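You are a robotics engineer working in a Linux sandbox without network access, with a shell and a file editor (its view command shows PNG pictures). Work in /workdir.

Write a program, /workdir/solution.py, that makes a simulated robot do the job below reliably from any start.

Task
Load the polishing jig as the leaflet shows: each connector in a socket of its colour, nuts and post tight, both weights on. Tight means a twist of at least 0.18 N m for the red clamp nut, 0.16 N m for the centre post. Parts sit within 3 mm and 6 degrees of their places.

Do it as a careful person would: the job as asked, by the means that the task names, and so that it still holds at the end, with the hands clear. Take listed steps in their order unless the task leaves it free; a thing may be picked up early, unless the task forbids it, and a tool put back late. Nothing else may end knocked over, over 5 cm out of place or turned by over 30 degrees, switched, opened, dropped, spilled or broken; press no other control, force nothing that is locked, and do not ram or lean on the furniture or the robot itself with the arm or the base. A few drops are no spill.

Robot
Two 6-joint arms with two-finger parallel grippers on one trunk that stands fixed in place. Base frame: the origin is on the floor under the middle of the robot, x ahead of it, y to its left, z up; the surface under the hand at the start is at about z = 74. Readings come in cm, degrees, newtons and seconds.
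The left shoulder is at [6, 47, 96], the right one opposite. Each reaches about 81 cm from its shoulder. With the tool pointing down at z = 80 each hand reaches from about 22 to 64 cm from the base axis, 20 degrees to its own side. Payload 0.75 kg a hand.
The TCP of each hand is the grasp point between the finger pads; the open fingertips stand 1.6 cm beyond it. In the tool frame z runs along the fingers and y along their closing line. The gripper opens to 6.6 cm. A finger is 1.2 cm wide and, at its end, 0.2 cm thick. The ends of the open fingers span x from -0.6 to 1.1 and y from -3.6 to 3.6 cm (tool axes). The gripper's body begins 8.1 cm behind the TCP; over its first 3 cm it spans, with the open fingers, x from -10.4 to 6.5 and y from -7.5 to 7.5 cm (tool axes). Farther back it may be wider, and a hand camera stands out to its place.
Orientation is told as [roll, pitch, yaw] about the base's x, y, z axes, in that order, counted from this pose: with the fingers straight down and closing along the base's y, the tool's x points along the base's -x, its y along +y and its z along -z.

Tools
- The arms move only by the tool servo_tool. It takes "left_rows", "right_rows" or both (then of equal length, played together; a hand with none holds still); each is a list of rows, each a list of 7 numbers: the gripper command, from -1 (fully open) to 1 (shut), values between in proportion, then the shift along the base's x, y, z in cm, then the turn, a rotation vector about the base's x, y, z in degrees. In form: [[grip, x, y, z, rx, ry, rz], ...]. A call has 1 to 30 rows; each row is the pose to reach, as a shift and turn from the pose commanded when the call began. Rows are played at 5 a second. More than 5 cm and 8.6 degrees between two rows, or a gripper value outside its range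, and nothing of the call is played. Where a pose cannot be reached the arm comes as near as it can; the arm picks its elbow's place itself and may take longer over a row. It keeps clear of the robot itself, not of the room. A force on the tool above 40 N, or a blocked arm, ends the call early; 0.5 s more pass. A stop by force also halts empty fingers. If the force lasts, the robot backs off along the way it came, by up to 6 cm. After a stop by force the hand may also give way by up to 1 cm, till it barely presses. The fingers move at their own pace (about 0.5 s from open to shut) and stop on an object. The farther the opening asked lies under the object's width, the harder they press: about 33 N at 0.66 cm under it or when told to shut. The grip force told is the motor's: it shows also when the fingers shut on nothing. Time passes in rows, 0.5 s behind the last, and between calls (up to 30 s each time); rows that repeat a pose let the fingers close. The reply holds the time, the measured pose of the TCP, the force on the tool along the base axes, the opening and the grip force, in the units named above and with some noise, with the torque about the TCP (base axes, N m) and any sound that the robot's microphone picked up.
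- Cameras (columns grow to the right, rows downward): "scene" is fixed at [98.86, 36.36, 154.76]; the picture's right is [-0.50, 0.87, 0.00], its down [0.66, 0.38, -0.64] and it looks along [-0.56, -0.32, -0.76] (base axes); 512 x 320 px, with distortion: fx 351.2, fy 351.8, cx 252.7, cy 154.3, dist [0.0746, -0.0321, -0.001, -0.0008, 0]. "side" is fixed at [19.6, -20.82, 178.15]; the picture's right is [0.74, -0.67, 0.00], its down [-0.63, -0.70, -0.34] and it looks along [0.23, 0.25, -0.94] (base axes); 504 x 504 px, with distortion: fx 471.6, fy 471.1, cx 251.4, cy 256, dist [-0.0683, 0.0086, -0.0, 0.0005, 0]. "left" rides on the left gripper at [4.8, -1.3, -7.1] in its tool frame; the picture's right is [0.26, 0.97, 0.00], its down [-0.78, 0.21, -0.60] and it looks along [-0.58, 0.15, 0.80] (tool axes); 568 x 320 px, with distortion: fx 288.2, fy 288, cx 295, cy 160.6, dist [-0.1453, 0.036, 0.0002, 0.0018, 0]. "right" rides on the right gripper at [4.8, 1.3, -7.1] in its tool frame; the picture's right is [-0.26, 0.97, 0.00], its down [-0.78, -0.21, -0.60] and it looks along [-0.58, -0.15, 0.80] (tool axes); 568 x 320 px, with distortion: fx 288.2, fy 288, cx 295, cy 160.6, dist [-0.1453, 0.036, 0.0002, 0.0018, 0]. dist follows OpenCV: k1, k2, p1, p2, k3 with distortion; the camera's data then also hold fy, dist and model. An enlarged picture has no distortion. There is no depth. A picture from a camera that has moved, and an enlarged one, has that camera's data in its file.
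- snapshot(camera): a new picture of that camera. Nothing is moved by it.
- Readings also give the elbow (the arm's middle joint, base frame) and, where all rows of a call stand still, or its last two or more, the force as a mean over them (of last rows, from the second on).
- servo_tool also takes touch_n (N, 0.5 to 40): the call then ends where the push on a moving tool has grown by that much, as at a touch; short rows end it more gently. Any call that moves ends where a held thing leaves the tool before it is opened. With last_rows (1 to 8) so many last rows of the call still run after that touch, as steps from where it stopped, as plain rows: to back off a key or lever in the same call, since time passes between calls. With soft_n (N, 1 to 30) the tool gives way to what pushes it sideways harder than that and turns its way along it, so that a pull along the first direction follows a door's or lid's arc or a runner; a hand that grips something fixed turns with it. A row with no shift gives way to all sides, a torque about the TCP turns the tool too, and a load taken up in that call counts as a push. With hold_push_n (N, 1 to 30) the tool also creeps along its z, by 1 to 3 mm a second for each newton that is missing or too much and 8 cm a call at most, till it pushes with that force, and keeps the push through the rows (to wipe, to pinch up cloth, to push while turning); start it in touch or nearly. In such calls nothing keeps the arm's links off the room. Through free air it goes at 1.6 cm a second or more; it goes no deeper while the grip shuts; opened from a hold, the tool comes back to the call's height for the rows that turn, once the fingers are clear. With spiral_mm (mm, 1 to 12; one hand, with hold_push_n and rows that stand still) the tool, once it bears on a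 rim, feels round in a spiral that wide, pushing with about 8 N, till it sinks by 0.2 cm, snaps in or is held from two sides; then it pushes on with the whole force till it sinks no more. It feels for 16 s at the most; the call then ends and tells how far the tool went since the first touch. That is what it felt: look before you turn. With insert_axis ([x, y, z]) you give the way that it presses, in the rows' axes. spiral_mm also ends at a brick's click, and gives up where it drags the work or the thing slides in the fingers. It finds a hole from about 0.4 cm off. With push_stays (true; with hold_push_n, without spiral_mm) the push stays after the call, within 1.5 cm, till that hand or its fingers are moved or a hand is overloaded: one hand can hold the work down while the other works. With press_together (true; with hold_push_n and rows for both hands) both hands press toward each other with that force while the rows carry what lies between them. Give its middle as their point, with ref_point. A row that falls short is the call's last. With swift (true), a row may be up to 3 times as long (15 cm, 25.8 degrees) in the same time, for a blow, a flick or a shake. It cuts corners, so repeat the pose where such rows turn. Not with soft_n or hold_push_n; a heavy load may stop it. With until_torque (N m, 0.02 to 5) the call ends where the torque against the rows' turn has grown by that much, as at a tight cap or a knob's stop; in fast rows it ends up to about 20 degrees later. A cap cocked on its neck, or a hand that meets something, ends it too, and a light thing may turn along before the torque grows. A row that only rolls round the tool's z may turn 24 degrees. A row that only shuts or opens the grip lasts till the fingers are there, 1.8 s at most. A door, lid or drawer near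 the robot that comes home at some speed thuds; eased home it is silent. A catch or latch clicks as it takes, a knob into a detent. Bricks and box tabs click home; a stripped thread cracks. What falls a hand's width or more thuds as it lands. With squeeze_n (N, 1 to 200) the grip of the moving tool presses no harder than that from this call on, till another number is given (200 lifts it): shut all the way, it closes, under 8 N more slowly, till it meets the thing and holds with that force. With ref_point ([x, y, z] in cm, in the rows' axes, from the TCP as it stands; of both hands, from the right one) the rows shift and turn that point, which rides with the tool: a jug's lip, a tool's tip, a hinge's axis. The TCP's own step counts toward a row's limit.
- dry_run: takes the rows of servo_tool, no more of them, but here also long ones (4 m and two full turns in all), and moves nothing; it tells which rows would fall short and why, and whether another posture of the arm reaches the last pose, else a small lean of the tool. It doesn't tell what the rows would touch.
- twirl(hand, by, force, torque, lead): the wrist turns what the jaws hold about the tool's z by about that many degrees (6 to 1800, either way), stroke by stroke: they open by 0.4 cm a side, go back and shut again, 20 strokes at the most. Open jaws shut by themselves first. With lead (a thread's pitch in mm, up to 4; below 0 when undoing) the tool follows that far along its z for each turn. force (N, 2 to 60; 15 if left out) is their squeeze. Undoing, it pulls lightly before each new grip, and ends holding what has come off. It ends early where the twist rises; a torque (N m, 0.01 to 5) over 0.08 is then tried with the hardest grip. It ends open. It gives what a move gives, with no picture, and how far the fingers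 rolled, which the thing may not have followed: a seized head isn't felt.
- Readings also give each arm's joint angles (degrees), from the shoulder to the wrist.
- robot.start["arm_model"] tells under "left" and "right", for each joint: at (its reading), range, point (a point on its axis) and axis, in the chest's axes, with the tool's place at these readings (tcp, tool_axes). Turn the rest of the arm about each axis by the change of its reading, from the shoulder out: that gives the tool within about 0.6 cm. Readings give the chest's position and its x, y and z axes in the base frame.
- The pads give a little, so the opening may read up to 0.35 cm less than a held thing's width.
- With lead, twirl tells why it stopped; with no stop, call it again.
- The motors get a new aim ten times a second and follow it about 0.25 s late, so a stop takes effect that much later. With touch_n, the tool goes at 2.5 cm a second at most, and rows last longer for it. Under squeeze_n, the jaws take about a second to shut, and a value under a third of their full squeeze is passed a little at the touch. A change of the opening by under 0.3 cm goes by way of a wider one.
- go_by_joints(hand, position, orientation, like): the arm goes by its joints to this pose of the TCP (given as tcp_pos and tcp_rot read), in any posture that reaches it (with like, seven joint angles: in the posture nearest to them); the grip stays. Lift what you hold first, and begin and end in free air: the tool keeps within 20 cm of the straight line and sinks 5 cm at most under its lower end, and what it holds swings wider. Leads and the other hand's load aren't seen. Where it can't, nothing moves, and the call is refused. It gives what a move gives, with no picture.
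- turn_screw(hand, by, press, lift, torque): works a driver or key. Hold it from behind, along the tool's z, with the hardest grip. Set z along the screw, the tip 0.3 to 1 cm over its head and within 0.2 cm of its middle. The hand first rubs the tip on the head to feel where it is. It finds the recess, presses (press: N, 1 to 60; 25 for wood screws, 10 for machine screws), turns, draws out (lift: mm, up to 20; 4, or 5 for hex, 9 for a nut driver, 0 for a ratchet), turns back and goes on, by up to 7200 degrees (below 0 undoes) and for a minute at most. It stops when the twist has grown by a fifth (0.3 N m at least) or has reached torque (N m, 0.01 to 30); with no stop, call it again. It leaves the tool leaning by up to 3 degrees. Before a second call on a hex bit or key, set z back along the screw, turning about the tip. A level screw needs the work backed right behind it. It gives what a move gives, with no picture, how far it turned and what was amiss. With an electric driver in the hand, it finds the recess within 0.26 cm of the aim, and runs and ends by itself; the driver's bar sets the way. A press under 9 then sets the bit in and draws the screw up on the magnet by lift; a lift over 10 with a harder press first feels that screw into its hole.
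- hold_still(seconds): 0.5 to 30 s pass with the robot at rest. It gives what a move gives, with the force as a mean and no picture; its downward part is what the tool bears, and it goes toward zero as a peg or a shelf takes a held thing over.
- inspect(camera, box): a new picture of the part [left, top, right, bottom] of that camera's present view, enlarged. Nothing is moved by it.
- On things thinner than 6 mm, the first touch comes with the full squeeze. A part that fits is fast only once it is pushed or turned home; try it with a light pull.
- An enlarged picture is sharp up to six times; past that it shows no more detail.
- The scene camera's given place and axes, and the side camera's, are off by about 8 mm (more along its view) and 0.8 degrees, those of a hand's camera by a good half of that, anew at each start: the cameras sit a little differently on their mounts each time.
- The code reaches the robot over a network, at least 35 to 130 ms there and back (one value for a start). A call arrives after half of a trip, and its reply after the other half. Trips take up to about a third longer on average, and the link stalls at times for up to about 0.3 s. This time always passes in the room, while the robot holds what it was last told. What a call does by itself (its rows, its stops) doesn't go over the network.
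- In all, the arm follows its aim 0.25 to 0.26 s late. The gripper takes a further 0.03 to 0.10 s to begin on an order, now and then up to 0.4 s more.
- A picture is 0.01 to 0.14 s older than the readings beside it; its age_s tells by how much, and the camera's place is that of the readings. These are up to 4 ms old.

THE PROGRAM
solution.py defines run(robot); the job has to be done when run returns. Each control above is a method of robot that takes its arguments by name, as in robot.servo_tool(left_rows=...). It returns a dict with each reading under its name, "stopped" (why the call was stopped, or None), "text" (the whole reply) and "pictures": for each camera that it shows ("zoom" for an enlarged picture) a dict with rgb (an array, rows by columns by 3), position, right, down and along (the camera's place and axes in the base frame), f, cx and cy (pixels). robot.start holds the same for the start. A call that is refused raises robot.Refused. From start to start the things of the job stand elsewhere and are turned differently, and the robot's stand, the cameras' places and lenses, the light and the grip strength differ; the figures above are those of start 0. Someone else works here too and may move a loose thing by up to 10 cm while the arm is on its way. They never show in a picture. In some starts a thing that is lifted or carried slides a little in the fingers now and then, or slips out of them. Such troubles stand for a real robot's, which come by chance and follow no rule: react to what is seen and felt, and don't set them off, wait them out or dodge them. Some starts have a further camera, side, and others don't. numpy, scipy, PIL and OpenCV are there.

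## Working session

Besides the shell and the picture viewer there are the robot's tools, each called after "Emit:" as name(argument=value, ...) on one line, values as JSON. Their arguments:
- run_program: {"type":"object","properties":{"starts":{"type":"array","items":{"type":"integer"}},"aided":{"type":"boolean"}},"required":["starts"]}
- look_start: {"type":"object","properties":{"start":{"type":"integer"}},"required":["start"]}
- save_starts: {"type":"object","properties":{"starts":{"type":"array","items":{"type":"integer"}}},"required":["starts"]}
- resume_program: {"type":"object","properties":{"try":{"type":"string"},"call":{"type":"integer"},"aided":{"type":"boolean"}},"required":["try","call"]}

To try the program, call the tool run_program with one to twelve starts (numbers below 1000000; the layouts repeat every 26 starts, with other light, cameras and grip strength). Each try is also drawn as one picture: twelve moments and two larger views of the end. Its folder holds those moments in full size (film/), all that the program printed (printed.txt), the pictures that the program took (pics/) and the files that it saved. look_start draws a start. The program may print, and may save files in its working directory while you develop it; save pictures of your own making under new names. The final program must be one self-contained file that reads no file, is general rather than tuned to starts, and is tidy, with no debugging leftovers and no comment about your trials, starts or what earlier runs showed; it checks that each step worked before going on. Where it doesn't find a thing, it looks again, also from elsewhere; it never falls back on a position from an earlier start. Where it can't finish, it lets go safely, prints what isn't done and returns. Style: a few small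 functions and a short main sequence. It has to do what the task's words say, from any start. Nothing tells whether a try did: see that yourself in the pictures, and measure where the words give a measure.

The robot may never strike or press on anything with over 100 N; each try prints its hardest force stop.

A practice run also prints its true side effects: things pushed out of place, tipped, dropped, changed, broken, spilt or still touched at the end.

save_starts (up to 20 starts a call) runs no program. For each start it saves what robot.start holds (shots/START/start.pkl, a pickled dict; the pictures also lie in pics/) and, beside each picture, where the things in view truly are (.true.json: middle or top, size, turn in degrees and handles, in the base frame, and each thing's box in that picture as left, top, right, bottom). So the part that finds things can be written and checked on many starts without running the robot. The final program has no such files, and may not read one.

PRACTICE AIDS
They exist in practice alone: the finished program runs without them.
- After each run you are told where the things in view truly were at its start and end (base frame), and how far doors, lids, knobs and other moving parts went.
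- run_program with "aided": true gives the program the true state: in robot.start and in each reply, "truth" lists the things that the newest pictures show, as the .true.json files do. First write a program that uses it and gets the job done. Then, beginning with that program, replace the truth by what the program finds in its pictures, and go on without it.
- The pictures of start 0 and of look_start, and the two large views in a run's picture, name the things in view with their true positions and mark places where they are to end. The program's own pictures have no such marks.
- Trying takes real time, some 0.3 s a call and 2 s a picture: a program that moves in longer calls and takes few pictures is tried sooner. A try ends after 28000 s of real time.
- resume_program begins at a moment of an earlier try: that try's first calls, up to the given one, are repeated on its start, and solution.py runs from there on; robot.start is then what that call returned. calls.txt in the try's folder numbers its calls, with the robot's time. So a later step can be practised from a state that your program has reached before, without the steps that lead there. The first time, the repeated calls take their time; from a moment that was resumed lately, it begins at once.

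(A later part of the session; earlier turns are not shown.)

```bash
cd /workdir && cat src/c_vision.py
```

```text
# ---------------------------------------------------------------- pictures

SHADE = 0.5


class View:
    """An undistorted picture with the pose of its camera (x right, y down, z along)."""

    def __init__(self, picture, T=None):
        self.rgb = picture["rgb"].astype(np.float32) / 255
        self.f, self.centre = picture["f"], np.array([picture["cx"], picture["cy"]])
        self.size = np.array(self.rgb.shape[1::-1])
        self.T = camera_pose(picture) if T is None else T
        self.blurs = {}

    def project(self, points):
        local = carry(inv(self.T), points)
        return self.centre + self.f * local[..., :2] / np.maximum(local[..., 2:], 0.1)

    def rays(self, pixels):
        flat = (np.asarray(pixels, float) - self.centre) / self.f
        return np.concatenate([flat, np.ones_like(flat[..., :1])], axis=-1) @ self.T[:3, :3].T

    def on_level(self, pixels, z):
        rays = self.rays(pixels)
        return self.T[:3, 3] + rays * ((z - self.T[2, 3]) / np.minimum(rays[..., 2:], -1e-3))

    def holds(self, pixels, margin=3):
        return ((pixels > margin) & (pixels < self.size - 1 - margin)).all(axis=-1)

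    def colours(self, pixels, blur):
        """Colours at a two-dimensional array of pixels."""
        if blur not in self.blurs:
            self.blurs[blur] = cv2.GaussianBlur(self.rgb, (0, 0), blur)
        return cv2.remap(self.blurs[blur], pixels.astype(np.float32), None, cv2.INTER_LINEAR,
                         borderMode=cv2.BORDER_REPLICATE)


def camera_pose(picture):
    T = pose(picture["position"])
    T[:3, :3] = Rotation.from_matrix(np.c_[picture["right"], picture["down"], picture["along"]]).as_matrix()
    return T


def render(view, things, pixels):
    """Depth, expected colour and index of the thing (-1 for the table) at these pixels."""
    rays, eye = view.rays(pixels), view.T[:3, 3]
    depth, colour, which = np.full(len(rays), np.inf), np.tile(GREEN, (len(rays), 1)), np.full(len(rays), -1)
    for index, thing in enumerate(things):
        shape, T = thing.shape, thing.T
        middle, radius = carry(T, (shape.low + shape.high) / 2), norm(shape.high - shape.low) / 2
        near = np.flatnonzero(norm(np.cross(unit(rays), middle - eye)) < radius)
        if len(near):
            far, plane = shape.cast(carry(inv(T), eye), rays[near] @ T[:3, :3])
            front = far < depth[near]
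            near, plane = near[front], plane[front]
            light = 0.55 + 0.45 * np.clip(shape.planes[plane, :3] @ T[2, :3], -0.4, 1)
            depth[near], colour[near], which[near] = far[front], shape.colours[plane] * light[:, None], index
    return depth, colour, which


class Edges:
    """The edge points of a shape at T that a view should show, and the step in colour expected across each."""

    def __init__(self, view, shape, T, others, most=500):
        found = shape.contour(carry(inv(T), view.T[:3, 3]))
        world = carry(T, found[:, :3])
        pixels = view.project(world)
        tangent = view.project(world + 0.01 * found[:, 3:6] @ T[:3, :3].T) - pixels
        depth = carry(inv(view.T), world)[:, 2]
        keep = np.flatnonzero(view.holds(pixels) & (depth > 2) & (norm(tangent) * depth / view.f > 0.002))
        if len(keep) > 3 * most:
            keep = keep[np.linspace(0, len(keep) - 1, 3 * most).astype(int)]
        bodies = [Thing(shape, T), *others]
        keep = keep[render(view, bodies, pixels[keep])[0] > depth[keep] - 0.08]
        normal = unit(tangent[keep]) @ [[0, 1], [-1, 0]]
        reach = np.maximum(1.5, 0.05 * view.f / depth[keep])[:, None]
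        sides = [render(view, bodies, pixels[keep] + side * reach * normal) for side in (-1, 1)]
        step = sides[1][1] - sides[0][1]
        drawn = found[keep, 6] > 0
        good = (drawn | ~(norm(step) < 0.04)) & np.all([(s[2] < 1) | (s[0] > depth[keep]) for s in sides], axis=0)
        self.blind = (drawn | np.isnan(step[:, 0]))[good]
        before, after = (np.nan_to_num(side[1][good]) for side in sides)
        self.steps = np.stack([unit(after - before), 0.85 * unit(after - SHADE * before),
                               0.85 * unit(SHADE * after - before)], axis=-1).astype(np.float32)
        self.outward = ((sides[0][2] == 0) * 1.0 - (sides[1][2] == 0))[good]
        self.view, self.ray = view, T[:3, 3] - view.T[:3, 3]
        self.pixels, self.normal = pixels[keep[good]], normal[good]
        self.moves = self.jacobian(world[keep[good]], T[:3, 3])

    def jacobian(self, points, origin):
        """How far each point moves in the picture (right, down) for a small step of the pose."""
        local, axes = carry(inv(self.view.T), points), self.view.T[:3, :3].T
        by_shift = (axes[:2] - (local[:, :2] / local[:, 2:])[:, :, None] * axes[2]) * (self.view.f / local[:, 2:, None])
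        return np.concatenate([by_shift, np.radians(np.cross((points - origin)[:, None], by_shift))], axis=2)

    def match(self, steps, some=slice(None)):
        """How well steps in colour (point, sample, channel) agree with the expected ones."""
        size = np.sqrt(np.einsum("psc,psc->ps", steps, steps)) + 1e-6
        along = np.maximum((steps @ self.steps[some]).max(axis=-1), 0)
        return np.where(self.blind[some, None], 0.7 * size, along * along / size)

    def seek(self, reach):
        """Find, so many pixels along each point's normal at most, the likeliest edge: its offset and strength."""
        stride = max(reach / 10, 0.5)
        offsets = np.arange(-12, 13) * stride
        line = self.pixels[:, None] + offsets[:, None] * self.normal[:, None]
        aside = 1.2 * (self.normal @ [[0, 1], [-1, 0]])[:, None]
        colours = sum(self.view.colours(line + k * aside, max(0.7, round(stride * 0.7, 1))) for k in (-1, 0, 1)) / 3
        score = self.match(colours[:, 4:] - colours[:, :-4])
        peak = (score[:, 1:-1] >= score[:, :-2]) & (score[:, 1:-1] >= score[:, 2:])
        best = (peak * np.sqrt(score[:, 1:-1]) * np.exp(-0.7 * (offsets[3:-3] / reach) ** 2)).argmax(axis=1)
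        a, b, c = (score[np.arange(len(score)), best + k] for k in range(3))
        shift = np.clip(0.5 * (a - c) / np.minimum(a - 2 * b + c, -1e-6), -0.5, 0.5)
        self.reach, self.offset, self.strength = reach, offsets[best + 3] + shift * stride, b * peak.any(axis=1)
        self.slopes = np.einsum("pi,pik->pk", self.normal, self.moves)

    def vote(self, step, width):
        """The normal equations of the edges that agree with a step, allowing that blur swells or shrinks an outline."""
        trust = np.clip(self.strength / 0.08 - 0.2, 0, 1) * min(1, 60 / len(self.offset)) / (0.15 + self.reach / 8) ** 2
        weight = trust / (1 + ((self.offset - self.slopes @ step) / (width * max(self.reach, 2.5))) ** 2) ** 2
        columns = np.c_[self.slopes, self.offset, self.outward]
        sums = columns.T * weight @ columns
        sums -= np.outer(sums[7], sums[7]) / (sums[7, 7] + 4)
        return sums[:6, :6], sums[:6, 6]

    def found(self, step):
        """Which points lie on an edge after a step."""
        close = max(1.2, 0.03 * self.view.f / norm(self.ray))
        return (np.abs(self.offset - self.slopes @ step) < close) & (self.strength > 0.025)


class Fit:
    """A shape's pose T as some views show it, the doubt that is left, and the share of its edges found (score)."""

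    def __init__(self, views, shape, guess, doubt, others=(), start=None, reaches=(12, 8, 5, 3, 2)):
        self.T, self.score, self.count = guess if start is None else start, 0.0, 0
        prior = inv(doubt + 1e-8 * np.eye(6))
        for reach in reaches:
            seen = [Edges(view, shape, self.T, others) for view in views]
            seen = [edges for edges in seen if len(edges.pixels) >= 12]
            if not seen:
                self.score = 0.0
                return
            scales = np.array([edges.view.f / norm(edges.ray) for edges in seen])
            for edges, scale in zip(seen, scales / scales.max()):
                edges.seek(max(2, reach * scale))
            step, pull = np.zeros(6), prior @ gap(guess, self.T)
            for width in (1, 0.7, 0.5, 0.35, 0.3, 0.3):
                info, push = map(sum, zip(*(edges.vote(step, width) for edges in seen)))
                step = np.linalg.solve(info + prior, push + pull)
            found = np.concatenate([edges.found(step) for edges in seen])
            self.T, self.doubt, self.count, self.score = nudge(self.T, step), inv(info + prior), len(found), found.mean()


def search(view, shape, guess, doubt, others=(), keep=3):
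    """Poses within the doubt about a guess at which the picture looks most like the shape."""
    edges = Edges(view, shape, guess, others, 200)
    if len(edges.pixels) < 12:
        return []
    some = np.linspace(0, len(edges.pixels) - 1, 110).astype(int)
    root = np.linalg.cholesky(doubt + 1e-8 * np.eye(6))
    pixels, moves, normal = edges.pixels[some], edges.moves[some] @ root, edges.normal[some, None]
    _, sizes, axes = np.linalg.svd(moves.reshape(-1, 6) / np.sqrt(len(some)), full_matrices=False)
    rng = np.random.default_rng(0)
    tries = np.r_[np.zeros((1, 6)), rng.normal(size=(2500, 6))]
    for width in np.clip(sizes[0] / 4, 2, min(12, max(2, np.ptp(pixels, axis=0).min() / 6))) * np.array([1, .7, .5]):
        at = pixels[:, None] + (moves @ tries.T).transpose(0, 2, 1)
        sides = [view.colours(at + k * max(width, 1.5) * normal, round(max(width * 0.6, 0.7), 1)) for k in (-1, 1)]
        score = np.sqrt(np.minimum(edges.match(sides[1] - sides[0], some), 0.4)).mean(axis=0)
        best = tries[np.argsort(0.002 * (tries ** 2).sum(axis=1) - score)[:40]]
        scatter = rng.normal(size=(1200, 6)) * np.minimum(0.7 * width / (sizes + 1e-6), 0.6)
        tries = np.r_[best, np.repeat(best, 30, axis=0) + scatter @ axes]
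    chosen = []
    for one in best:
        if all(norm((one - other) @ axes.T * sizes) > 6 for other in chosen):
            chosen.append(one)
    return [nudge(guess, root @ one) for one in chosen[:keep]]


def find(views, shape, guess, doubt, others=(), enough=0.85, loose=None):
    """The best fit of a shape within the doubt about a guess; with more doubt (loose) if that fits far better."""
    best = Fit(views, shape, guess, doubt, others)
    for view in views:
        for start in search(view, shape, guess, doubt, others) if best.score < enough else ():
            fit = Fit(views, shape, guess, doubt, others, start, (8, 5, 3, 2))
            if fit.score * np.sqrt(fit.count) > best.score * np.sqrt(best.count):
                best = fit
    if loose is not None and best.score < 0.78:
        wide = find(views, shape, guess, doubt + loose, others)
        if wide.score > best.score + 0.1:
            return wide
    return best
```

```bash
cd /workdir && cat src/d_arm.py src/e_eye.py
```

```text
# ---------------------------------------------------------------- the arms

class Trouble(Exception):
    """A step did not work."""


DOWN = np.diag([-1.0, 1, -1, 1])
RANGES = np.array([(-120, 120), (-50, 69.3), (14, 160), (-150, 150), (13, 115), (-168, 168)])
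SETS = np.array(list(product((0, 1), repeat=6)))
JITTER = np.array([0.07, 0.17, 0.17, 0.03, 0.03, 0.03])
LEARNING = np.array([0.2, 0.5, 0.3, 0.05, 0.1, 0.05])


class Linkage:
    """An arm's geometry. Its errors are six joint offsets, two link lengths, the tool's pose and the foot's."""

    SIGMAS = np.array([1.0, 1.0, 1.0, 2, 2, 2, 0.2, 0.2, 0.12, 0.12, 0.2, 0.3, 0.7, 0.3, 4, 4, 0.4, 0.5, 0.5, 4])

    def __init__(self, side, errors=np.zeros(20)):
        self.errors, self.offsets = errors, errors[:6]
        self.signs = np.array([side, 1, 1, side, 1, side])
        self.upper, self.fore = np.array([5.955, 0, 30 + errors[6]]), 30 + errors[7]
        self.hand = pose((0, 0, 19.97)) @ pose(errors[8:11], errors[11:14])
        self.foot = pose(errors[14:17] + (6, -47 * side, 96), errors[17:])

    def frames(self, joints):
        """The forearm's frame at the wrist, and the tool's."""
        q = np.moveaxis((joints + self.offsets) * self.signs, -1, 0)
        elbow = self.foot @ spin(2, q[0]) @ spin(1, q[1]) @ pose(self.upper) @ spin(1, q[2])
        wrist = elbow @ pose((0, 0, self.fore)) @ spin(2, q[3])
        return wrist, wrist @ spin(1, q[4]) @ spin(2, q[5]) @ self.hand

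    def tool(self, joints):
        return self.frames(joints)[1]

    def joints(self, tool):
        """Joint angles for tool poses; a pose out of reach gives an elbow angle outside its range."""
        T = inv(self.foot) @ tool @ inv(self.hand)
        x, y, z = np.moveaxis(T[..., :3, 3], -1, 0)
        upper, crank = norm(self.upper), np.arctan2(self.upper[0], self.upper[2])
        bend = np.arccos(np.clip((x * x + y * y + z * z - upper ** 2 - self.fore ** 2) / (2 * upper * self.fore), -1, 1))
        rise = np.arctan2(np.hypot(x, y), z) - np.arctan2(self.fore * np.sin(bend), upper + self.fore * np.cos(bend))
        waist, shoulder, elbow = np.degrees([np.arctan2(y, x), rise - crank, bend + crank])
        M = spin(1, -shoulder - elbow) @ spin(2, -waist) @ T
        wrist = np.degrees([np.arctan2(M[..., 1, 2], M[..., 0, 2]), np.arccos(np.clip(M[..., 2, 2], -1, 1)),
                            np.arctan2(M[..., 2, 1], -M[..., 2, 0])])
        return np.stack([waist, shoulder, elbow, *wrist], axis=-1) * self.signs - self.offsets

    def room(self, tool):
        """How many degrees the joint nearest to a limit has left at these poses."""
        q = self.joints(tool)
        return np.minimum(q - RANGES[:, 0], RANGES[:, 1] - q).min(axis=-1)


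class Arm:
    """One arm: what it is told (aim), what it reads (joints), and where its tool truly is."""

    def __init__(self, robot, name):
        self.robot, self.name, self.side = robot, name, 1 if name == "right" else -1
        self.told, self.true = Linkage(self.side), Linkage(self.side)
        self.palm = palm_shape(self.side)
        self.lags = np.array([[-0.13, -1.95, -0.9, -0.1, -0.27, -0.15], [0.15, -0.25, -0.1, 0.1, -0.03, 0.15]])
        self.heading, self.grip = np.zeros(6, int), -1.0
        self.read(robot.start)
        self.aim = self.joints

    def read(self, reply):
        T = pose(reply[self.name + "_tcp_pos"])
        T[:3, :3] = Rotation.from_euler("xyz", reply[self.name + "_tcp_rot"], degrees=True).as_matrix()
        self.joints, self.opening = self.told.joints(T @ DOWN), reply[self.name + "_opening"]
        self.reply = reply

    @property
    def tool(self):
        return self.true.tool(self.joints)

    def swing(self, joints):
        """Go by the joints, through free air; afterwards the aim is known for sure."""
        T = self.told.tool(joints)
        angles = Rotation.from_matrix((T @ DOWN)[:3, :3]).as_euler("xyz", degrees=True)
        self.read(self.robot.go_by_joints(hand=self.name, position=T[:3, 3].tolist(), orientation=angles.tolist(),
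                                          like=np.insert(joints, 2, 0).tolist()))
        self.aim = joints

    def play(self, aims):
        """Send joint aims as rows, with more rows between any two that lie too far apart."""
        rows = []
        for a, b in zip([self.aim, *aims], aims):
            step = gap(self.told.tool(b), self.told.tool(a))
            count = int(max(norm(step[:3]) / 4.2, norm(step[3:]) / 7.5, np.abs(b - a).max() / 12)) + 1
            rows += list(np.linspace(a, b, count + 1)[1:])
        while rows:
            steps = gap(self.told.tool(np.array(rows[:30])), self.told.tool(self.aim))
            count = np.append(norm(steps[:, 3:]) > 75, True).argmax()
            order = {self.name + "_rows": np.insert(steps[:count], 0, self.grip, axis=1).tolist()}
            self.read(self.robot.servo_tool(**order))
            self.aim, rows = rows[count - 1], rows[count:]
            if self.reply["stopped"]:
                self.aim = self.joints + self.lags.mean(axis=0)
                raise Trouble("the arm was " + self.reply["stopped"])

    def lag(self, joints, heading):
        """How far the aim must lead each joint to keep it moving down (0) or up (1) its range."""
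        lag = self.lags[heading, range(6)]
        lag[1] -= 0.022 * np.clip(joints[1], 0, 45) * (heading[1] == 0)
        return lag

    def follow(self, path):
        """Move through joint angles, one row each, with the aim leading by what friction holds back."""
        aims, last = [], self.joints
        for joints in path:
            moving = np.abs(joints - last) > 0.1
            self.heading = np.where(moving, joints > last, self.heading)
            last = np.where(moving, joints, last)
            aims.append(np.minimum(joints + self.lag(joints, self.heading), RANGES[:, 1] + 0.6))
        self.play(aims)

    def trim(self, goal, point, slack, pressing=False):
        """One small move toward a tool pose, by only those joints whose jitter is worth it."""
        here = self.tool @ point
        moves = gap(self.true.tool(self.joints + 0.01 * np.eye(6)) @ point, here).T / 0.01 / slack[:, None]
        miss = gap(goal @ point, here) / slack
        sets = SETS[SETS[:, 1] >= pressing]
        A = moves * sets[:, None]
        steps = np.linalg.solve(A.transpose(0, 2, 1) @ A + 0.05 * np.eye(6), (miss @ A)[..., None])
        best = (norm((A @ steps)[..., 0] - miss) ** 2 + sets @ (norm(moves.T) * JITTER) ** 2).argmin()
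        used, target = sets[best] > 0, self.joints + steps[best, :, 0]
        self.heading = np.where(used, target > self.joints, self.heading)
        lead = self.lag(target, self.heading)
        aim = np.minimum(target + np.where(used, lead, (lead + self.lag(target, 1 - self.heading)) / 2), RANGES[:, 1] + 0.6)
        self.play([aim + (self.aim - aim) * k for k in ((0.3, 0.08, 0) if np.abs(aim - self.aim).max() > 0.8 else (0,))])
        if not pressing:
            self.lags[self.heading, range(6)] += LEARNING * used * np.clip(target - self.joints, -0.4, 0.4)

    def drift(self):
        """How the tool moves for each degree of the shoulder."""
        return gap(self.true.tool(self.joints + 0.1 * np.eye(6)[1]), self.tool)[:3] / 0.1

    def tap(self, depth):
        """Sink by the shoulder alone, which leaves the other joints stuck, so deep or till something is met."""
        top, least, self.heading[1] = self.tool[2, 3], 0.55, 1
        step = np.eye(6)[1] * 0.15 / -self.drift()[2]
        start = np.where(step > 0, self.joints + self.lag(self.joints, self.heading), self.aim)
        for k in range(1, 14):
            self.play([start + k * step])
            sunk = top - self.tool[2, 3]
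            behind = 0.15 * k - sunk
            least = min(least, behind) if sunk > 0.06 else least
            if sunk > depth or behind > least + 0.22:
                return


# ---------------------------------------------------------------- looking

class Camera:
    """Takes enlarged pictures of whatever lies around given points."""

    def __init__(self, robot, name):
        self.robot, self.name = robot, name
        first = robot.start["pictures"][name]
        self.lens = np.array([[first["f"], 0, first["cx"]], [0, first.get("fy", first["f"]), first["cy"]], [0, 0, 1]])
        self.dist, self.size = np.array(first.get("dist", np.zeros(5)), float), np.array(first["rgb"].shape[1::-1])
        self.T = camera_pose(first)

    def pixels(self, points, T):
        local = carry(inv(T), points)
        flat = np.clip(local[:, :2] / np.maximum(local[:, 2:], 0.5), -1.3, 1.3)
        return cv2.projectPoints(np.insert(flat, 2, 1, axis=1), np.zeros(3), np.zeros(3), self.lens, self.dist)[0][:, 0]

    def shows(self, points, T):
        """The share of the points that a picture from the camera pose T would hold."""
        pixels = self.pixels(points, T)
        return ((pixels > 8) & (pixels < self.size - 8)).all(axis=1).mean()

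    def take(self, T, points=None, margin=0.0):
        """A picture of the points, with a margin in cm, or of everything."""
        low, high = np.zeros(2), self.size
        if points is not None:
            pixels = self.pixels(points, T)
            border = margin * self.lens[0, 0] / norm(points.mean(axis=0) - T[:3, 3])
            low = np.clip(pixels.min(axis=0) - border, 0, self.size - 40)
            high = np.clip(pixels.max(axis=0) + border, low + 40, self.size)
        return self.robot.inspect(camera=self.name, box=[int(n) for n in (*low, *high)])["pictures"]["zoom"]


class Onlooker(Camera):
    """The fixed scene camera. It takes its bearings from the jig in each picture."""

    def __init__(self, robot):
        super().__init__(robot, "scene")
        self.doubt = spread(1.5, 1.5, 0.7, 0.8, 0.8, 2.5)

    def views(self, jig, points, things):
        """A new picture of the jig and some points, in a list that is empty if the jig was not made out."""
        around = np.r_[points, carry(jig.T, jig.shape.edges[:, :3])]
        view = View(self.take(self.T, around, 0.3 + 2 * self.doubt[0, 0] ** 0.5), self.T)
        fit = find([view], jig.shape, jig.T, self.doubt, [thing for thing in things if thing is not jig], 0.8)
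        if fit.score < 0.6 or fit.count < 100:
            return []
        view.T = self.T = jig.T @ inv(fit.T) @ self.T
        self.doubt = spread(0.15, 0.15, 0.1, 0.2, 0.2, 0.6)
        return [view]


class Hand(Arm):
    """An arm with its camera, which teaches it its own errors."""

    def __init__(self, robot, name, onlooker):
        super().__init__(robot, name)
        self.camera, self.onlooker = Camera(robot, name), onlooker
        self.mount = self.told_mount = inv(self.tool) @ self.camera.T
        self.mounts, self.lessons = [self.told_mount], []
        self.doubt = spread(*Linkage.SIGMAS)
        self.held, self.hold, self.width = None, np.eye(4), 0.0

    def view(self, points=None, margin=0.0):
        """A new picture. The camera's given pose tells the joints of that moment."""
        picture = self.camera.take(self.tool @ self.mount, points, margin)
        self.camera.T = camera_pose(picture)
        self.mounts.append(inv(self.told.tool(self.joints)) @ self.camera.T)
        self.told_mount = nudge(self.told_mount, np.median(gap(np.array(self.mounts), self.told_mount), axis=0))
        self.joints = self.told.joints(self.camera.T @ inv(self.told_mount))
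        return View(picture, self.tool @ self.mount)

    def body(self):
        """The fingers, their load and the palm, as things that may hide or hit others."""
        load = [Thing(self.held.shape, self.tool @ self.hold)] if self.held else []
        return [Thing(jaws(round(self.opening, 2)), self.tool), *load, Thing(self.palm, self.tool)]

    def find_mount(self):
        """Where the camera truly sits, from how it sees the open fingers. Tells whether they were found."""
        shape, tool = jaws(round(self.opening, 2)), self.tool
        view = self.view(carry(tool, shape.edges[:, :3]), 1.5)
        swing = lever(tool[:3, 3] - view.T[:3, 3])
        fit = find([view], shape, self.tool, swing @ spread(0.5, 0.5, 0.6, 0.5, 0.5, 0.5) @ swing.T, enough=1)
        if fit.score > 0.92:
            self.mount = inv(fit.T) @ view.T
        return fit.score > 0.92

    def unsure(self, T):
        """The doubt that the linkage's errors leave about a thing that is seen at T."""
        moved = np.array([Linkage(self.side, self.true.errors + e).tool(self.joints) for e in 0.01 * np.eye(20)])
        slopes = lever(T[:3, 3] - self.tool[:3, 3]) @ gap(moved, self.tool).T / 0.01
        return 2 * slopes @ self.doubt @ slopes.T + spread(0.06, 0.06, 0.06, 0.15, 0.15, 0.15)

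    def sight(self, thing, doubt, things, loose=None, views=()):
        """Fit a thing, whose pose has that doubt, to a new picture and any further views."""
        view = self.view(carry(thing.T, thing.shape.edges[:, :3]), 0.7 + 2.5 * np.sqrt(doubt.diagonal()[:3].max()))
        others = [other for other in self.body() + things if other not in (thing, self.held)]
        return find([view, *views], thing.shape, thing.T, doubt, others, loose=loose)

    def spot(self, thing, doubt, things, loose=None):
        """Correct a thing's pose from a new picture. Tells whether it was there."""
        fit = self.sight(thing, doubt, things, loose)
        if fit.score > 0.55:
            thing.T = fit.T
        return fit.score > 0.55

    def learn(self, fit, jig):
        """Keep this look at the jig as a lesson."""
        trust = inv(fit.doubt + spread(0.02, 0.02, 0.02, 0.05, 0.05, 0.05))
        self.lessons.append((self.camera.T, inv(self.tool) @ fit.T, trust))
        self.refit(jig)

    def refit(self, jig):
        """Fit the linkage's errors to all lessons."""
        cameras, seen, trust = map(np.array, zip(*self.lessons))
        joints, errors = self.told.joints(cameras @ inv(self.told_mount)), self.true.errors
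        prior = inv(spread(*Linkage.SIGMAS))
        for turn in range(5):
            misses = np.array([gap(Linkage(self.side, errors + e).tool(joints) @ seen, jig.T)
                               for e in 0.01 * np.eye(21, 20)])
            slopes, miss = (misses[:20] - misses[20]) / 0.01, misses[20]
            weights = trust / (1 + (turn > 1) * np.einsum("ni,nij,nj->n", miss, trust, miss) / 25)[:, None, None]
            pull = np.einsum("kni,nij->knj", slopes, weights).reshape(20, -1)
            self.doubt = inv(pull @ slopes.reshape(20, -1).T + prior)
            errors = errors - self.doubt @ (pull @ miss.ravel() + prior @ errors)
        self.true = Linkage(self.side, errors)

    def holds(self):
        """Whether the fingers stand as far apart as the load is wide."""
        return abs(self.opening - self.width + 0.12) < 0.2

    def take(self, part, width):
        """Count a part of that width as the load, which the shut fingers have centred between them."""
        self.width = width
        if not self.holds():
            raise Trouble("the fingers missed it")
        part.rest_on(None)
        self.held, self.hold = part, inv(self.tool) @ part.T
        self.hold[1, 3] -= carry(self.hold, GRIPS[part.kind].point)[1]

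    def slip(self, *sigmas):
        """The doubt about the load's pose if it may have slid along and turned about the fingertips' axes so far."""
        axes = lever(self.tool[:3, :3] @ (self.hold[:3, 3] - TIP)) @ np.kron(np.eye(2), self.tool[:3, :3])
        return axes @ spread(*sigmas) @ axes.T

    def feel(self, things, jig=None):
        """Correct how the load sits in the fingers from a picture of it, and over the jig from the onlooker's too."""
        part = self.held
        if not self.holds():
            raise Trouble("it slipped out")
        points = carry(self.tool @ self.hold, part.shape.edges[:, :3])
        views = [self.view(points, 0.8)]
        part.T, others = self.tool @ self.hold, self.body()[::2] + things
        views += self.onlooker.views(jig, points, others) if jig else []
        others.remove(part)
        fit = find(views, part.shape, part.T, self.slip(0.06, 0.04, 0.06, 1.5, 1.5, 1.5), others, 0.7,
                   self.slip(0.3, 0.1, 0.3, 3, 8, 4))
        if fit.score > 0.5:
            part.T, self.hold = fit.T, inv(self.tool) @ fit.T
```

```bash
cd /workdir && cat src/f_plan.py src/g_move.py
```

```text
# ---------------------------------------------------------------- choosing grasps

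AZIMUTHS, SLANTS = np.arange(0, 360, 15), np.arange(-180, 180, 5)
BACK = pose((0, 0, -7))
DETOUR = 5


class Grips:
    """The ways to hold a kind of part: from any azimuth about its axis, at any slant to it."""

    def __init__(self, height, depth, widths, alike, lying):
        self.point, self.lying = UP * height, lying
        self.poses = spin(2, AZIMUTHS)[:, None] @ pose(self.point) @ spin(1, -SLANTS) @ DOWN @ pose((-TIP[0], 0, -depth))
        self.widths = np.resize(widths, len(AZIMUTHS)).astype(float)
        self.turns = np.arange(0, 360, alike)


GRIPS = {"bar": Grips(0.45, 1.2, [1.8, *[np.nan] * 5, 5.6, *[np.nan] * 5], 180, 90),
         "nut": Grips(2.55, 0.8, 2.56, 15, 75), "post": Grips(7.3, 0.8, 2.96, 15, 85),
         "weight": Grips(0.7, 0.9, 4.78, 15, 90), **{colour: Grips(3.3, 1.15, 0.53, 180, 90) for colour in PLASTIC}}


def gape(width):
    """The opening with which the fingers go round a part."""
    return round(min(width + 1.3, OPEN), 2)


def clearance(shape, poses, things):
    """How far a shape stays from the things at each of these poses."""
    least, skin, back = np.full(len(poses), 9.0), carry(poses, shape.skin), inv(poses)
    low, high = skin.min(axis=(0, 1)) - 2, skin.max(axis=(0, 1)) + 2
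    for thing in things:
        points = carry(thing.T, thing.shape.skin)
        if (points.min(axis=0) < high).all() and (points.max(axis=0) > low).all():
            least = np.minimum(least, thing.shape.clearance(carry(inv(thing.T), skin)).min(axis=1))
            points = points[((points > low) & (points < high)).all(axis=1)]
            least = np.minimum(least, shape.clearance(carry(back, points)).min(axis=1, initial=9))
    return least


def height_of(shape, poses):
    """How high a shape's lowest point lies above the table."""
    return (poses[..., 2, :3] @ shape.skin.T).min(axis=-1) + poses[..., 2, 3] - TABLE


def tools_for(part, T):
    """The tool's pose for every grasp on a part at T, with the fingertips kept off what it rests on."""
    tools = T @ GRIPS[part.kind].poses
    tips = carry(tools, TIP + [(-0.51, 0, 0), (0.51, 0, 0)])[..., 2].min(axis=-1) - TABLE
    tools[..., 2, 3] += np.clip(height_of(part.shape, T) + 0.17 - tips, 0, 0.9)
    return tools


def grasp_costs(hand, part, T, others):
    """How awkward each grasp on a part at T is for a hand: infinite where it cannot be done."""
    tools, widths = tools_for(part, T), GRIPS[part.kind].widths
    costs = np.full(tools.shape[:2], np.inf)
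    for width in np.unique(widths[widths > 0]):
        able = (tools[..., 2, 2] < -0.2) & (np.abs(tools[..., 2, 1]) < 0.2) & (widths == width)[:, None]
        able[able] = hand.true.room(tools[able]) > 1
        if able.any():
            some, fingers = tools[able], jaws(gape(width))
            room = np.min([hand.true.room(poses) for poses in (some, raised(some, 4), some @ BACK)], axis=0)
            palm = np.minimum(clearance(hand.palm, some, others), height_of(hand.palm, some))
            free = np.minimum(clearance(fingers, some, others), (palm - 0.4) / 3)
            cost = 3 * np.exp(-room / 7) + 5 * np.exp(-free / 0.17) + (1 + some[:, 2, 2]) * 3 + (width > 5)
            costs[able] = np.where((room > 0.5) & (free > 0.05) & (height_of(fingers, some) > 0.05), cost, np.inf)
    return costs + (np.abs(SLANTS - 50) > 45)


def placings(hands, part, T, others, turns):
    """The poses of a part at T, turned about its axis, with the costs [pose, hand, azimuth, slant] of holding it."""
    costs = np.array([grasp_costs(hand, part, T, others) for hand in hands], np.float32)
    return T @ spin(2, turns), np.array([np.roll(costs, -turn // 15, axis=1) for turn in turns])


def free_spots(others, count):
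    """Roomy places on the table that both hands reach well."""
    spots = np.array(list(product(np.arange(28, 52, 1.5), np.arange(-30, 30, 1.5), [TABLE])))
    taken = cKDTree(np.concatenate([carry(thing.T, thing.shape.skin)[:, :2] for thing in others]))
    room = np.minimum(taken.query(spots[:, :2])[0], 7)
    room[np.any([t.shape.clearance(carry(inv(t.T), spots + 0.3 * UP)) < 0 for t in others], axis=0)] = 0
    chosen = []
    for k in np.argsort(0.4 * np.abs(spots[:, 1]) + 0.6 * np.abs(spots[:, 0] - 35) - 2.5 * room):
        if room[k] > 3 and len(chosen) < count and all(norm(spots[k] - other) > 7 for other in chosen):
            chosen.append(spots[k])
    return chosen


def resting(part, spot, heading, tilt):
    """The pose of a part that touches the table at that tilt, with its grip over the spot."""
    T = pose(spot) @ spin(2, heading) @ spin(1, tilt) @ pose(-GRIPS[part.kind].point)
    return raised(T, -height_of(part.shape, T))


def stopovers(hands, part, others):
    """Poses in which to set a part down on the table, the costs of doing so, and those of taking it up again."""
    lying, tilt = GRIPS[part.kind].lying, tilt_of(part.T)
    ways = [(spot, 0, 0, 0) for spot in free_spots(others, 5)]
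    if tilt > 45 and part.kind not in ("bar", "weight"):
        ways += [(spot, heading, lying + 28 * (tilt > 120), lying)
                 for spot, *_ in ways[:3] for heading in range(0, 360, 30)]
    found = []
    for spot, heading, let_go, rest in ways:
        poses, put = placings(hands, part, resting(part, spot, heading, let_go), others, AZIMUTHS)
        take = put if rest == let_go else placings(hands, part, resting(part, spot, heading, rest), others, AZIMUTHS)[1]
        found.append((poses, put, take))
    return [np.concatenate(column) for column in zip(*found)]


def plan(hands, part, seat, things, direct=False):
    """The cost of a part's way to its seat, and its next leg: the hand, the grasp and where the leg ends."""
    others = [thing for thing in things if thing is not part]
    picks = placings(hands, part, part.T, others, np.zeros(1, int))[1][0]
    ends, costs = placings(hands, part, seat.T, others, GRIPS[part.kind].turns)
    if seat.threaded:
        costs = np.max([np.roll(costs, k, axis=2) for k in range(4)], axis=0)
    if not direct:
        poses, put, take = stopovers(hands, part, others)
        last, ends = costs, np.r_[ends, poses]
        for _ in range(3):
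            onward = (take + costs.min(axis=0)).min(axis=(1, 2, 3), keepdims=True)
            costs = np.r_[last, put + onward + DETOUR]
    total = picks + costs
    end, hand, azimuth, slant = np.unravel_index(total.argmin(), total.shape)
    return total.min(), hands[hand], (azimuth, slant), ends[end]


def nearest_stopover(hand, things):
    """A pose in which a hand can leave its load on the table."""
    part, others = hand.held, [thing for thing in things if thing is not hand.held]
    part.T = hand.tool @ hand.hold
    poses, put, _ = stopovers([hand], part, others)
    misfit = norm(gap(GRIPS[part.kind].poses.reshape(-1, 4, 4), inv(hand.hold)))
    return poses[put.reshape(len(poses), -1)[:, misfit.argmin()].argmin()]


# ---------------------------------------------------------------- moving

FINE = np.array([0.05, 0.05, 0.15, 1.2, 1.2, 1.5])
ROUTES = sorted(product((0, 2, 4, 7, 10, 14, 19), (0, 12, 25, 40)), key=lambda route: route[0] + 0.3 * route[1])


def eased(count):
    s = np.linspace(0, 1, count + 1)[1:]
    return s * s * (3 - 2 * s)


def ramp(start, end, pace):
    return start + np.outer(eased(int(np.abs(end - start).max() / pace) + 2), end - start)


def leeway(hand, joints, things):
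    """How far the hand and its load stay from everything along a path of joint angles."""
    tools = hand.true.tool(joints)
    others = [thing for thing in things if thing is not hand.held]
    bodies = [(piece.shape, tools @ inv(hand.tool) @ piece.T) for piece in hand.body()]
    return min(np.minimum(clearance(shape, poses, others), height_of(shape, poses)).min() - 0.5 * (shape is hand.palm)
               for shape, poses in bodies)


def travel(hand, goal, things):
    """Go through free air to a tool pose, lifted and drawn in as far as the things on the way ask."""
    start, end, found = hand.joints, hand.true.joints(goal), []
    if np.abs(end - start).max() < 1:
        return
    need = min(1.5, leeway(hand, np.array([start, end]), things) + 0.5)
    for lift, draw in ROUTES:
        up, back = np.array([0, -lift, 0, 0, 0, 0]), np.array([0, -0.6, 1, 0, 0, 0]) * draw
        stops = [start, start + up, start + up + back, end + up + back, end + up, end]
        legs = [ramp(a, b, 4) for a, b in zip(stops, stops[1:]) if np.abs(b - a).max() > 0]
        found.append((leeway(hand, np.concatenate(legs[1:-1] if lift else legs), things), legs))
        if found[-1][0] >= need:
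            break
    free, legs = max(found, key=lambda route: route[0])
    if free < 0:
        raise Trouble("the way is blocked")
    hand.follow(np.concatenate(legs))


def glide(hand, goal, pace=1.0):
    """Go straight to a tool pose, so many cm a row."""
    start = hand.tool
    step = gap(goal, start)
    path = np.array([nudge(start, s * step) for s in eased(int(max(norm(step[:3]) / pace, norm(step[3:]) / 4)) + 2)])
    hand.follow(hand.true.joints(path))


def settle(hand, goal, point, slack=FINE):
    """Trim till a point that rides with the tool is where the goal puts it."""
    for _ in range(6):
        if norm(gap(hand.tool @ point, goal @ point) / slack) < 1.6:
            break
        hand.trim(goal, point, slack)


def set_jaws(hand, opening):
    hand.grip = float(np.clip(1 - 2 * opening / OPEN, -1, 1))
    hand.play([hand.aim] * 2)


def parking(hand):
    return pose((34, -46 * hand.side, 102)) @ DOWN


def park(hands, things):
    for hand in hands:
        if norm(gap(hand.tool, parking(hand))[:3]) > 3:
            travel(hand, parking(hand), things)


def outlook(hand, target, things, turn, slant, far, roll=0, floor=TABLE):
    """A free pose in reach from which the camera sees a target, so many degrees round from the shoulder's side."""
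    outward = unit((target - hand.true.foot[:3, 3]) * (1, 1, 0))
    T = spin(2, heading_of(outward) + turn) @ spin(1, -slant) @ DOWN @ spin(2, roll)
    T[:3, 3] = target - carry(T @ hand.mount, (0, -0.2 * far, far))
    T[2, 3] = max(T[2, 3], floor)
    for _ in range(25):
        if hand.true.room(T) < 3:
            T = pose(-outward) @ T
        elif leeway(hand, hand.true.joints(T[None]), things) < 2:
            T = raised(T, 1)
        else:
            return T
    return None
```

```bash
cd /workdir && cat src/h_survey.py
```

```text
# ---------------------------------------------------------------- finding things on the table

LOOKOUTS = [(25, 20, 30), (40, 10, -30), (30, 45, 75), (45, 25, -15), (25, 55, 75), (40, 30, -30), (25, 5, -15)]
AROUND = range(0, 360, 60)

# What gives a thing away: its kind, a patch's tint, length and width, the height on the thing's axis where
# the patch's middle lies, and the tilts and headings (from the patch's long side) at which it may rest.
SIGNS = [("jig", "white", (9.5, 16), (8, 15), 0, [(0, 0)]),
         ("rack", "white", (11, 15), (7.5, 11), 0.6, [(0, 0)]),
         ("nut rest", "white", (15, 18.5), (4, 7), 0.6, [(0, 0)]),
         ("post rest", "white", (4.3, 6.3), (4, 6), 0.6, [(0, 0)]),
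         ("weight", "gold", (3.9, 6), (3.3, 5.5), 1.2, [(0, 0)]),
         ("nut", "red", (1.9, 5.5), (1.3, 3.6), 2, [(0, 0), (180, 0), *product([75], AROUND)]),
         ("bar", "black", (4.5, 7.5), (0.8, 3.4), 0.4, [(0, 0)]),
         ("post", "white", (2, 4.2), (1.7, 3.6), 7.7, [(0, 0)]),
         ("post", "odd", (7, 14), (0.8, 4), 5.8, [(85, 0), (85, 180)]),
         *[(colour, "gold" if colour == "beige" else colour, (0.7, 3.8), (0.5, 1.8), 1.3, [(0, 0), (0, 45), (0, 90), (0, 135), (90, 0), (90, 180)])
           for colour in PLASTIC]]


def tints(rgb):
    """Masks of a picture's colours, with the green mat as the measure of brightness."""
    hue, saturation, value = cv2.split(cv2.cvtColor(cv2.GaussianBlur(rgb, (0, 0), 0.7), cv2.COLOR_RGB2HSV))
    green = (np.abs(hue - 150) < 17) & (saturation > 0.35) & (value > 0.15)
    value = value / (np.median(value[green]) if green.mean() > 0.02 else 0.55)
    vivid = (saturation > 0.42) & (value > 0.3)
    return {"red": vivid & (np.abs(hue - 180) > 160), "blue": vivid & (np.abs(hue - 232) < 22),
            "teal": vivid & (np.abs(hue - 186) < 17), "black": (value < 0.55) & (saturation * value < 0.17),
            "gold": (np.abs(hue - 45) < 20) & (saturation > 0.25) & (value > 0.55),
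            "white": (saturation < 0.27) & (value > 0.85), "odd": ~green | (np.abs(value - 1) > 0.25)}


def disc(radius):
    return cv2.getStructuringElement(cv2.MORPH_ELLIPSE, (2 * radius + 1,) * 2)


def grown(mask, radius):
    return cv2.dilate(mask.astype(np.uint8), disc(radius)) > 0


class Overview:
    """A wide picture in which the known things are set apart from the new."""

    def __init__(self, hand):
        self.hand, self.view = hand, hand.view()
        self.tints = tints(self.view.rgb)
        self.grid = np.dstack(np.meshgrid(*map(np.arange, self.view.size)))
        self.hidden = grown(self.expect(hand.body()[:1])[1], 6)
        self.hidden[[0, -1]] = self.hidden[:, [0, -1]] = True

    def expect(self, things):
        """The picture that these things would give, and where they would be in it."""
        coarse = self.grid[::2, ::2]
        _, colour, which = render(self.view, things, coarse.reshape(-1, 2) + 0.5)
        layers = np.c_[colour, which >= 0].astype(np.float32).reshape(*coarse.shape[:2], 4)
        layers = cv2.resize(layers, self.view.size.tolist(), interpolation=cv2.INTER_NEAREST)
        return layers[..., :3], layers[..., 3] > 0

    def explain(self, things):
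        """Keep, of each tint, what the known things do not account for."""
        colour, _ = self.expect(things)
        anything = np.isnan(colour[..., 0]) | self.expect([t for t in things if t.kind in ("leaflet", "stand")])[1]
        known = tints(np.nan_to_num(colour))
        self.new = {tint: mask & ~grown(known[tint] | anything, 4) for tint, mask in self.tints.items()}

    def patches(self, tint, level, smooth):
        """Whole patches of a tint as they would lie at a level: outline, pose of the middle, length and width."""
        filled = np.zeros(self.hidden.shape, np.uint8)
        outlines = lambda mask: cv2.findContours(mask, cv2.RETR_EXTERNAL, cv2.CHAIN_APPROX_NONE)[0]
        cv2.drawContours(filled, outlines((self.new[tint] & ~self.hidden).astype(np.uint8)), -1, 1, -1)
        rim = grown(self.hidden, 1)
        for outline in outlines(cv2.morphologyEx(filled, cv2.MORPH_OPEN, disc(smooth))):
            pixels = outline[:, 0]
            (x, y), (a, b), angle = cv2.minAreaRect(self.view.on_level(pixels, level)[:, :2].astype(np.float32))
            if 21 < x < 82 and abs(y) < 58 and rim[pixels[:, 1], pixels[:, 0]].mean() < 0.12:
                yield outline, pose((x, y, level)) @ spin(2, angle + 90 * (b > a)), max(a, b), min(a, b)

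    def leaflets(self):
        """Poses of the leaflet, from the lower edge of a large white patch and either end of it."""
        table = self.view.on_level(self.grid, TABLE)
        sheet = self.new["white"] & ~self.hidden & (table[..., 0] < 85) & (np.abs(table[..., 1]) < 45)
        for outline in cv2.findContours(sheet.astype(np.uint8), cv2.RETR_EXTERNAL, cv2.CHAIN_APPROX_NONE)[0]:
            points = table[outline[:, 0, 1], outline[:, 0, 0], :2].astype(np.float32)
            if cv2.contourArea(points) > 170:
                corners = cv2.approxPolyDP(cv2.convexHull(points), 0.7, True)[:, 0]
                sides = [(a, b) for a, b in zip(corners, np.roll(corners, -1, axis=0)) if a[1] - b[1] > 10]
                if sides:
                    a, b = min(sides, key=lambda side: abs(side[0][0] - side[1][0]) / (side[0][1] - side[1][1]))
                    turn = spin(2, heading_of(a - b) - 90)
                    yield [pose((*end, TABLE)) @ turn @ pose((0, y, 0)) for end, y in ((a, -21), (b, 21))]

    def guesses(self, kind):
        """For each patch that might be a thing of that kind, the poses it could have."""
        if kind == "leaflet":
            yield from self.leaflets()
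        for _, tint, lengths, widths, height, rests in (sign for sign in SIGNS if sign[0] == kind):
            marks = [spin(2, heading) @ spin(1, tilt) @ pose(-UP * height) for tilt, heading in rests]
            levels = [-height_of(SHAPES[kind], mark) for mark in marks]
            for outline, T, length, width in self.patches(tint, levels[0], 4 if tint == "white" else 1):
                if lengths[0] < length < lengths[1] and widths[0] < width < widths[1]:
                    if kind == "jig":
                        T = self.toward_blue(outline, T)
                    if T is not None:
                        yield [self.slid(T, level - levels[0]) @ mark for mark, level in zip(marks, levels)]

    def toward_blue(self, outline, T):
        """The pose of the jig's plate with this outline, turned to its blue sockets."""
        inside = cv2.fillConvexPoly(np.zeros(self.hidden.shape, np.uint8), cv2.convexHull(outline), 1)
        blue = self.view.on_level(self.grid[self.tints["blue"] & grown(inside, 4)], PLATE_TOP + 0.8)
        if len(blue) < 20 or self.tints["black"][grown(inside, 6) & (inside == 0)].mean() < 0.4:
            return None
        (x, y), _ = cv2.minEnclosingCircle(self.view.on_level(outline[:, 0], PLATE_TOP)[:, :2].astype(np.float32))
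        return pose((x, y, PLATE_TOP)) @ spin(2, heading_of((blue.min(axis=0) + blue.max(axis=0)) / 2 - (x, y, 0)))

    def slid(self, T, height):
        """T moved along the line of sight till it is so much higher."""
        ray = self.view.T[:3, 3] - T[:3, 3]
        return pose(ray * height / ray[2]) @ T

    def rested(self, shape, T, things):
        """T moved along the line of sight till the shape rests on the table or on what lies there."""
        T = self.slid(T, -height_of(shape, T))
        poses = np.array([self.slid(T, height) for height in np.arange(0, 3.5, 0.1)])
        points = carry(poses, shape.skin)
        free = np.all([thing.shape.clearance(carry(inv(thing.T), points)).min(axis=1) > -0.09
                       for thing in things if thing.kind in ("jig", "rack", "nut rest", "post rest")] + [poses[:, 3, 3]], axis=0)
        return poses[free.argmax()]

    def identify(self, kind, guesses, things):
        """The fit of a thing of that kind to a close picture, if one of the guesses leads to a good one."""
        hand, shape, loose = self.hand, SHAPES[kind], kind in GRIPS
        guesses = [self.rested(shape, T, things) if loose else T for T in guesses]
        view = hand.view(np.concatenate([carry(T, shape.edges[:, :3]) for T in guesses]), 1.2)
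        unsure = hand.unsure(guesses[0]).diagonal()
        ray = gap(self.slid(guesses[0], 1), guesses[0])
        doubt = spread(0.35, 0.35, 0.02, 0, 0, 5) + np.outer(ray, ray) * (unsure[2] + 0.04) + np.diag(unsure * (0, 0, 0, 1, 1, 0))
        others = hand.body()[:1] + things
        fits = [find([view], shape, T, doubt, others, loose=spread(0.2, 0.2, 0, 12, 12, 15) if loose else None) for T in guesses]
        fit = max(fits, key=lambda fit: fit.score * fit.count ** 0.25)
        if fit.score < (0.68 if loose else 0.55) or fit.count < 60:
            return None
        if loose:
            fit.T = self.rested(shape, fit.T, things)
        return fit


def connectors_in(rack, hand, things):
    """The connectors that stand in a rack, each known by the colour that shows where its body should be."""
    view = hand.view(carry(rack.T, rack.shape.skin), 3)
    masks, found = tints(view.rgb), []
    dummies = [Thing(SHAPES["blue"], rack.T @ holder) for holder in HOLDERS]
    pixels = np.dstack(np.meshgrid(*(np.arange(0, n, 2) for n in view.size))).reshape(-1, 2)
    _, colour, which = render(view, [*dummies, rack, *hand.body()[:1]], pixels)
    for k, dummy in enumerate(dummies):
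        x, y = pixels[(which == k) & ~np.isnan(colour[:, 0])].T
        shares = {name: masks["gold" if name == "beige" else name][y, x].sum() for name in PLASTIC}
        name = max(shares, key=shares.get)
        if shares[name] > 0.2 * len(x):
            found.append(Thing(SHAPES[name], dummy.T, name, rack))
    return found


def lookouts(hand, things):
    """Take a hand from one high place to the next, and give the overview from each."""
    set_jaws(hand, OPEN)
    for x, y, heading in LOOKOUTS:
        travel(hand, pose((x, -y * hand.side, 106)) @ spin(2, heading * hand.side) @ DOWN, things)
        overview = Overview(hand)
        overview.explain(things)
        yield overview


def survey(hands, things, wanted):
    """Look over the table till it holds the wanted number of things of each kind. Tells the kinds still missing."""
    missing = lambda: [kind for kind in wanted if sum(thing.kind == kind for thing in things) < wanted[kind]]
    for hand in hands:
        for overview in lookouts(hand, things) if missing() else ():
            for kind in wanted:
                for guesses in list(overview.guesses(kind)) if kind in missing() else ():
                    fit = overview.identify(kind, guesses, things) if kind in missing() else None
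                    if fit and all(norm(gap(fit.T, other.T)[:3]) > 1.5 for other in things if other.kind == kind):
                        things.append(Thing(SHAPES[kind], fit.T, kind))
                        if kind == "rack":
                            things += connectors_in(things[-1], hand, things)
                        overview.explain(things)
            if not missing():
                break
        travel(hand, parking(hand), things)
    return missing()


# ---------------------------------------------------------------- teaching the arms their errors

HIGH_LOOKS = [(0, 15, 30, 0), (-45, 15, 30, 0), (0, 15, 28, -35), (0, 15, 28, 35), (45, 20, 30, 0)]
LOW_LOOKS = [(0, 25, 19, 0), (-50, 25, 19, 0), (-25, 15, 18, -30), (25, 15, 18, 30), (55, 25, 19, 0), (20, 45, 19, 0)]


def study(hand, jig, things, looks, floor):
    """Look at the jig from several sides, learning from each look."""
    for turn, slant, far, roll in looks:
        goal = outlook(hand, jig.T[:3, 3], things, turn * hand.side, slant, far, roll, floor)
        if goal is not None:
            travel(hand, goal, things)
            fit = hand.sight(jig, hand.unsure(jig.T), things, spread(0.5, 0.5, 0.5, 1, 1, 1))
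            if fit.score > 0.75 and fit.count > 200:
                hand.learn(fit, jig)
    travel(hand, parking(hand), things)


def first_sight(hand):
    """Find the camera's mount, and then the jig as the untaught arm sees it."""
    mounted = False
    for overview in lookouts(hand, [STAND]):
        if not mounted and hand.find_mount():
            mounted, overview = True, Overview(hand)
            overview.explain([STAND])
        for guesses in overview.guesses("jig") if mounted else ():
            fit = overview.identify("jig", guesses, [])
            if fit and fit.score > 0.8:
                return fit
    raise Trouble("the jig was not found")


def find_jig(hands):
    """Find the jig and teach both arms on it, so that they agree on where things are."""
    jig = None
    for hand in hands:
        fit = first_sight(hand)
        jig = jig or Thing(SHAPES["jig"], pose((*fit.T[:2, 3], PLATE_TOP)) @ spin(2, heading_of(fit.T[:, 0])), "jig")
        hand.learn(fit, jig)
        study(hand, jig, [STAND, jig], HIGH_LOOKS, TABLE + 17)
        if len(hand.lessons) < 4:
            raise Trouble("the jig was not seen well")
        if hand is hands[0]:
            x, y, _, _, _, turn = hand.true.errors[14:]
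            jig.T = hand.told.foot @ spin(2, -turn) @ pose((-x, -y, 0)) @ inv(hand.told.foot) @ jig.T
            hand.refit(jig)
    return jig
```

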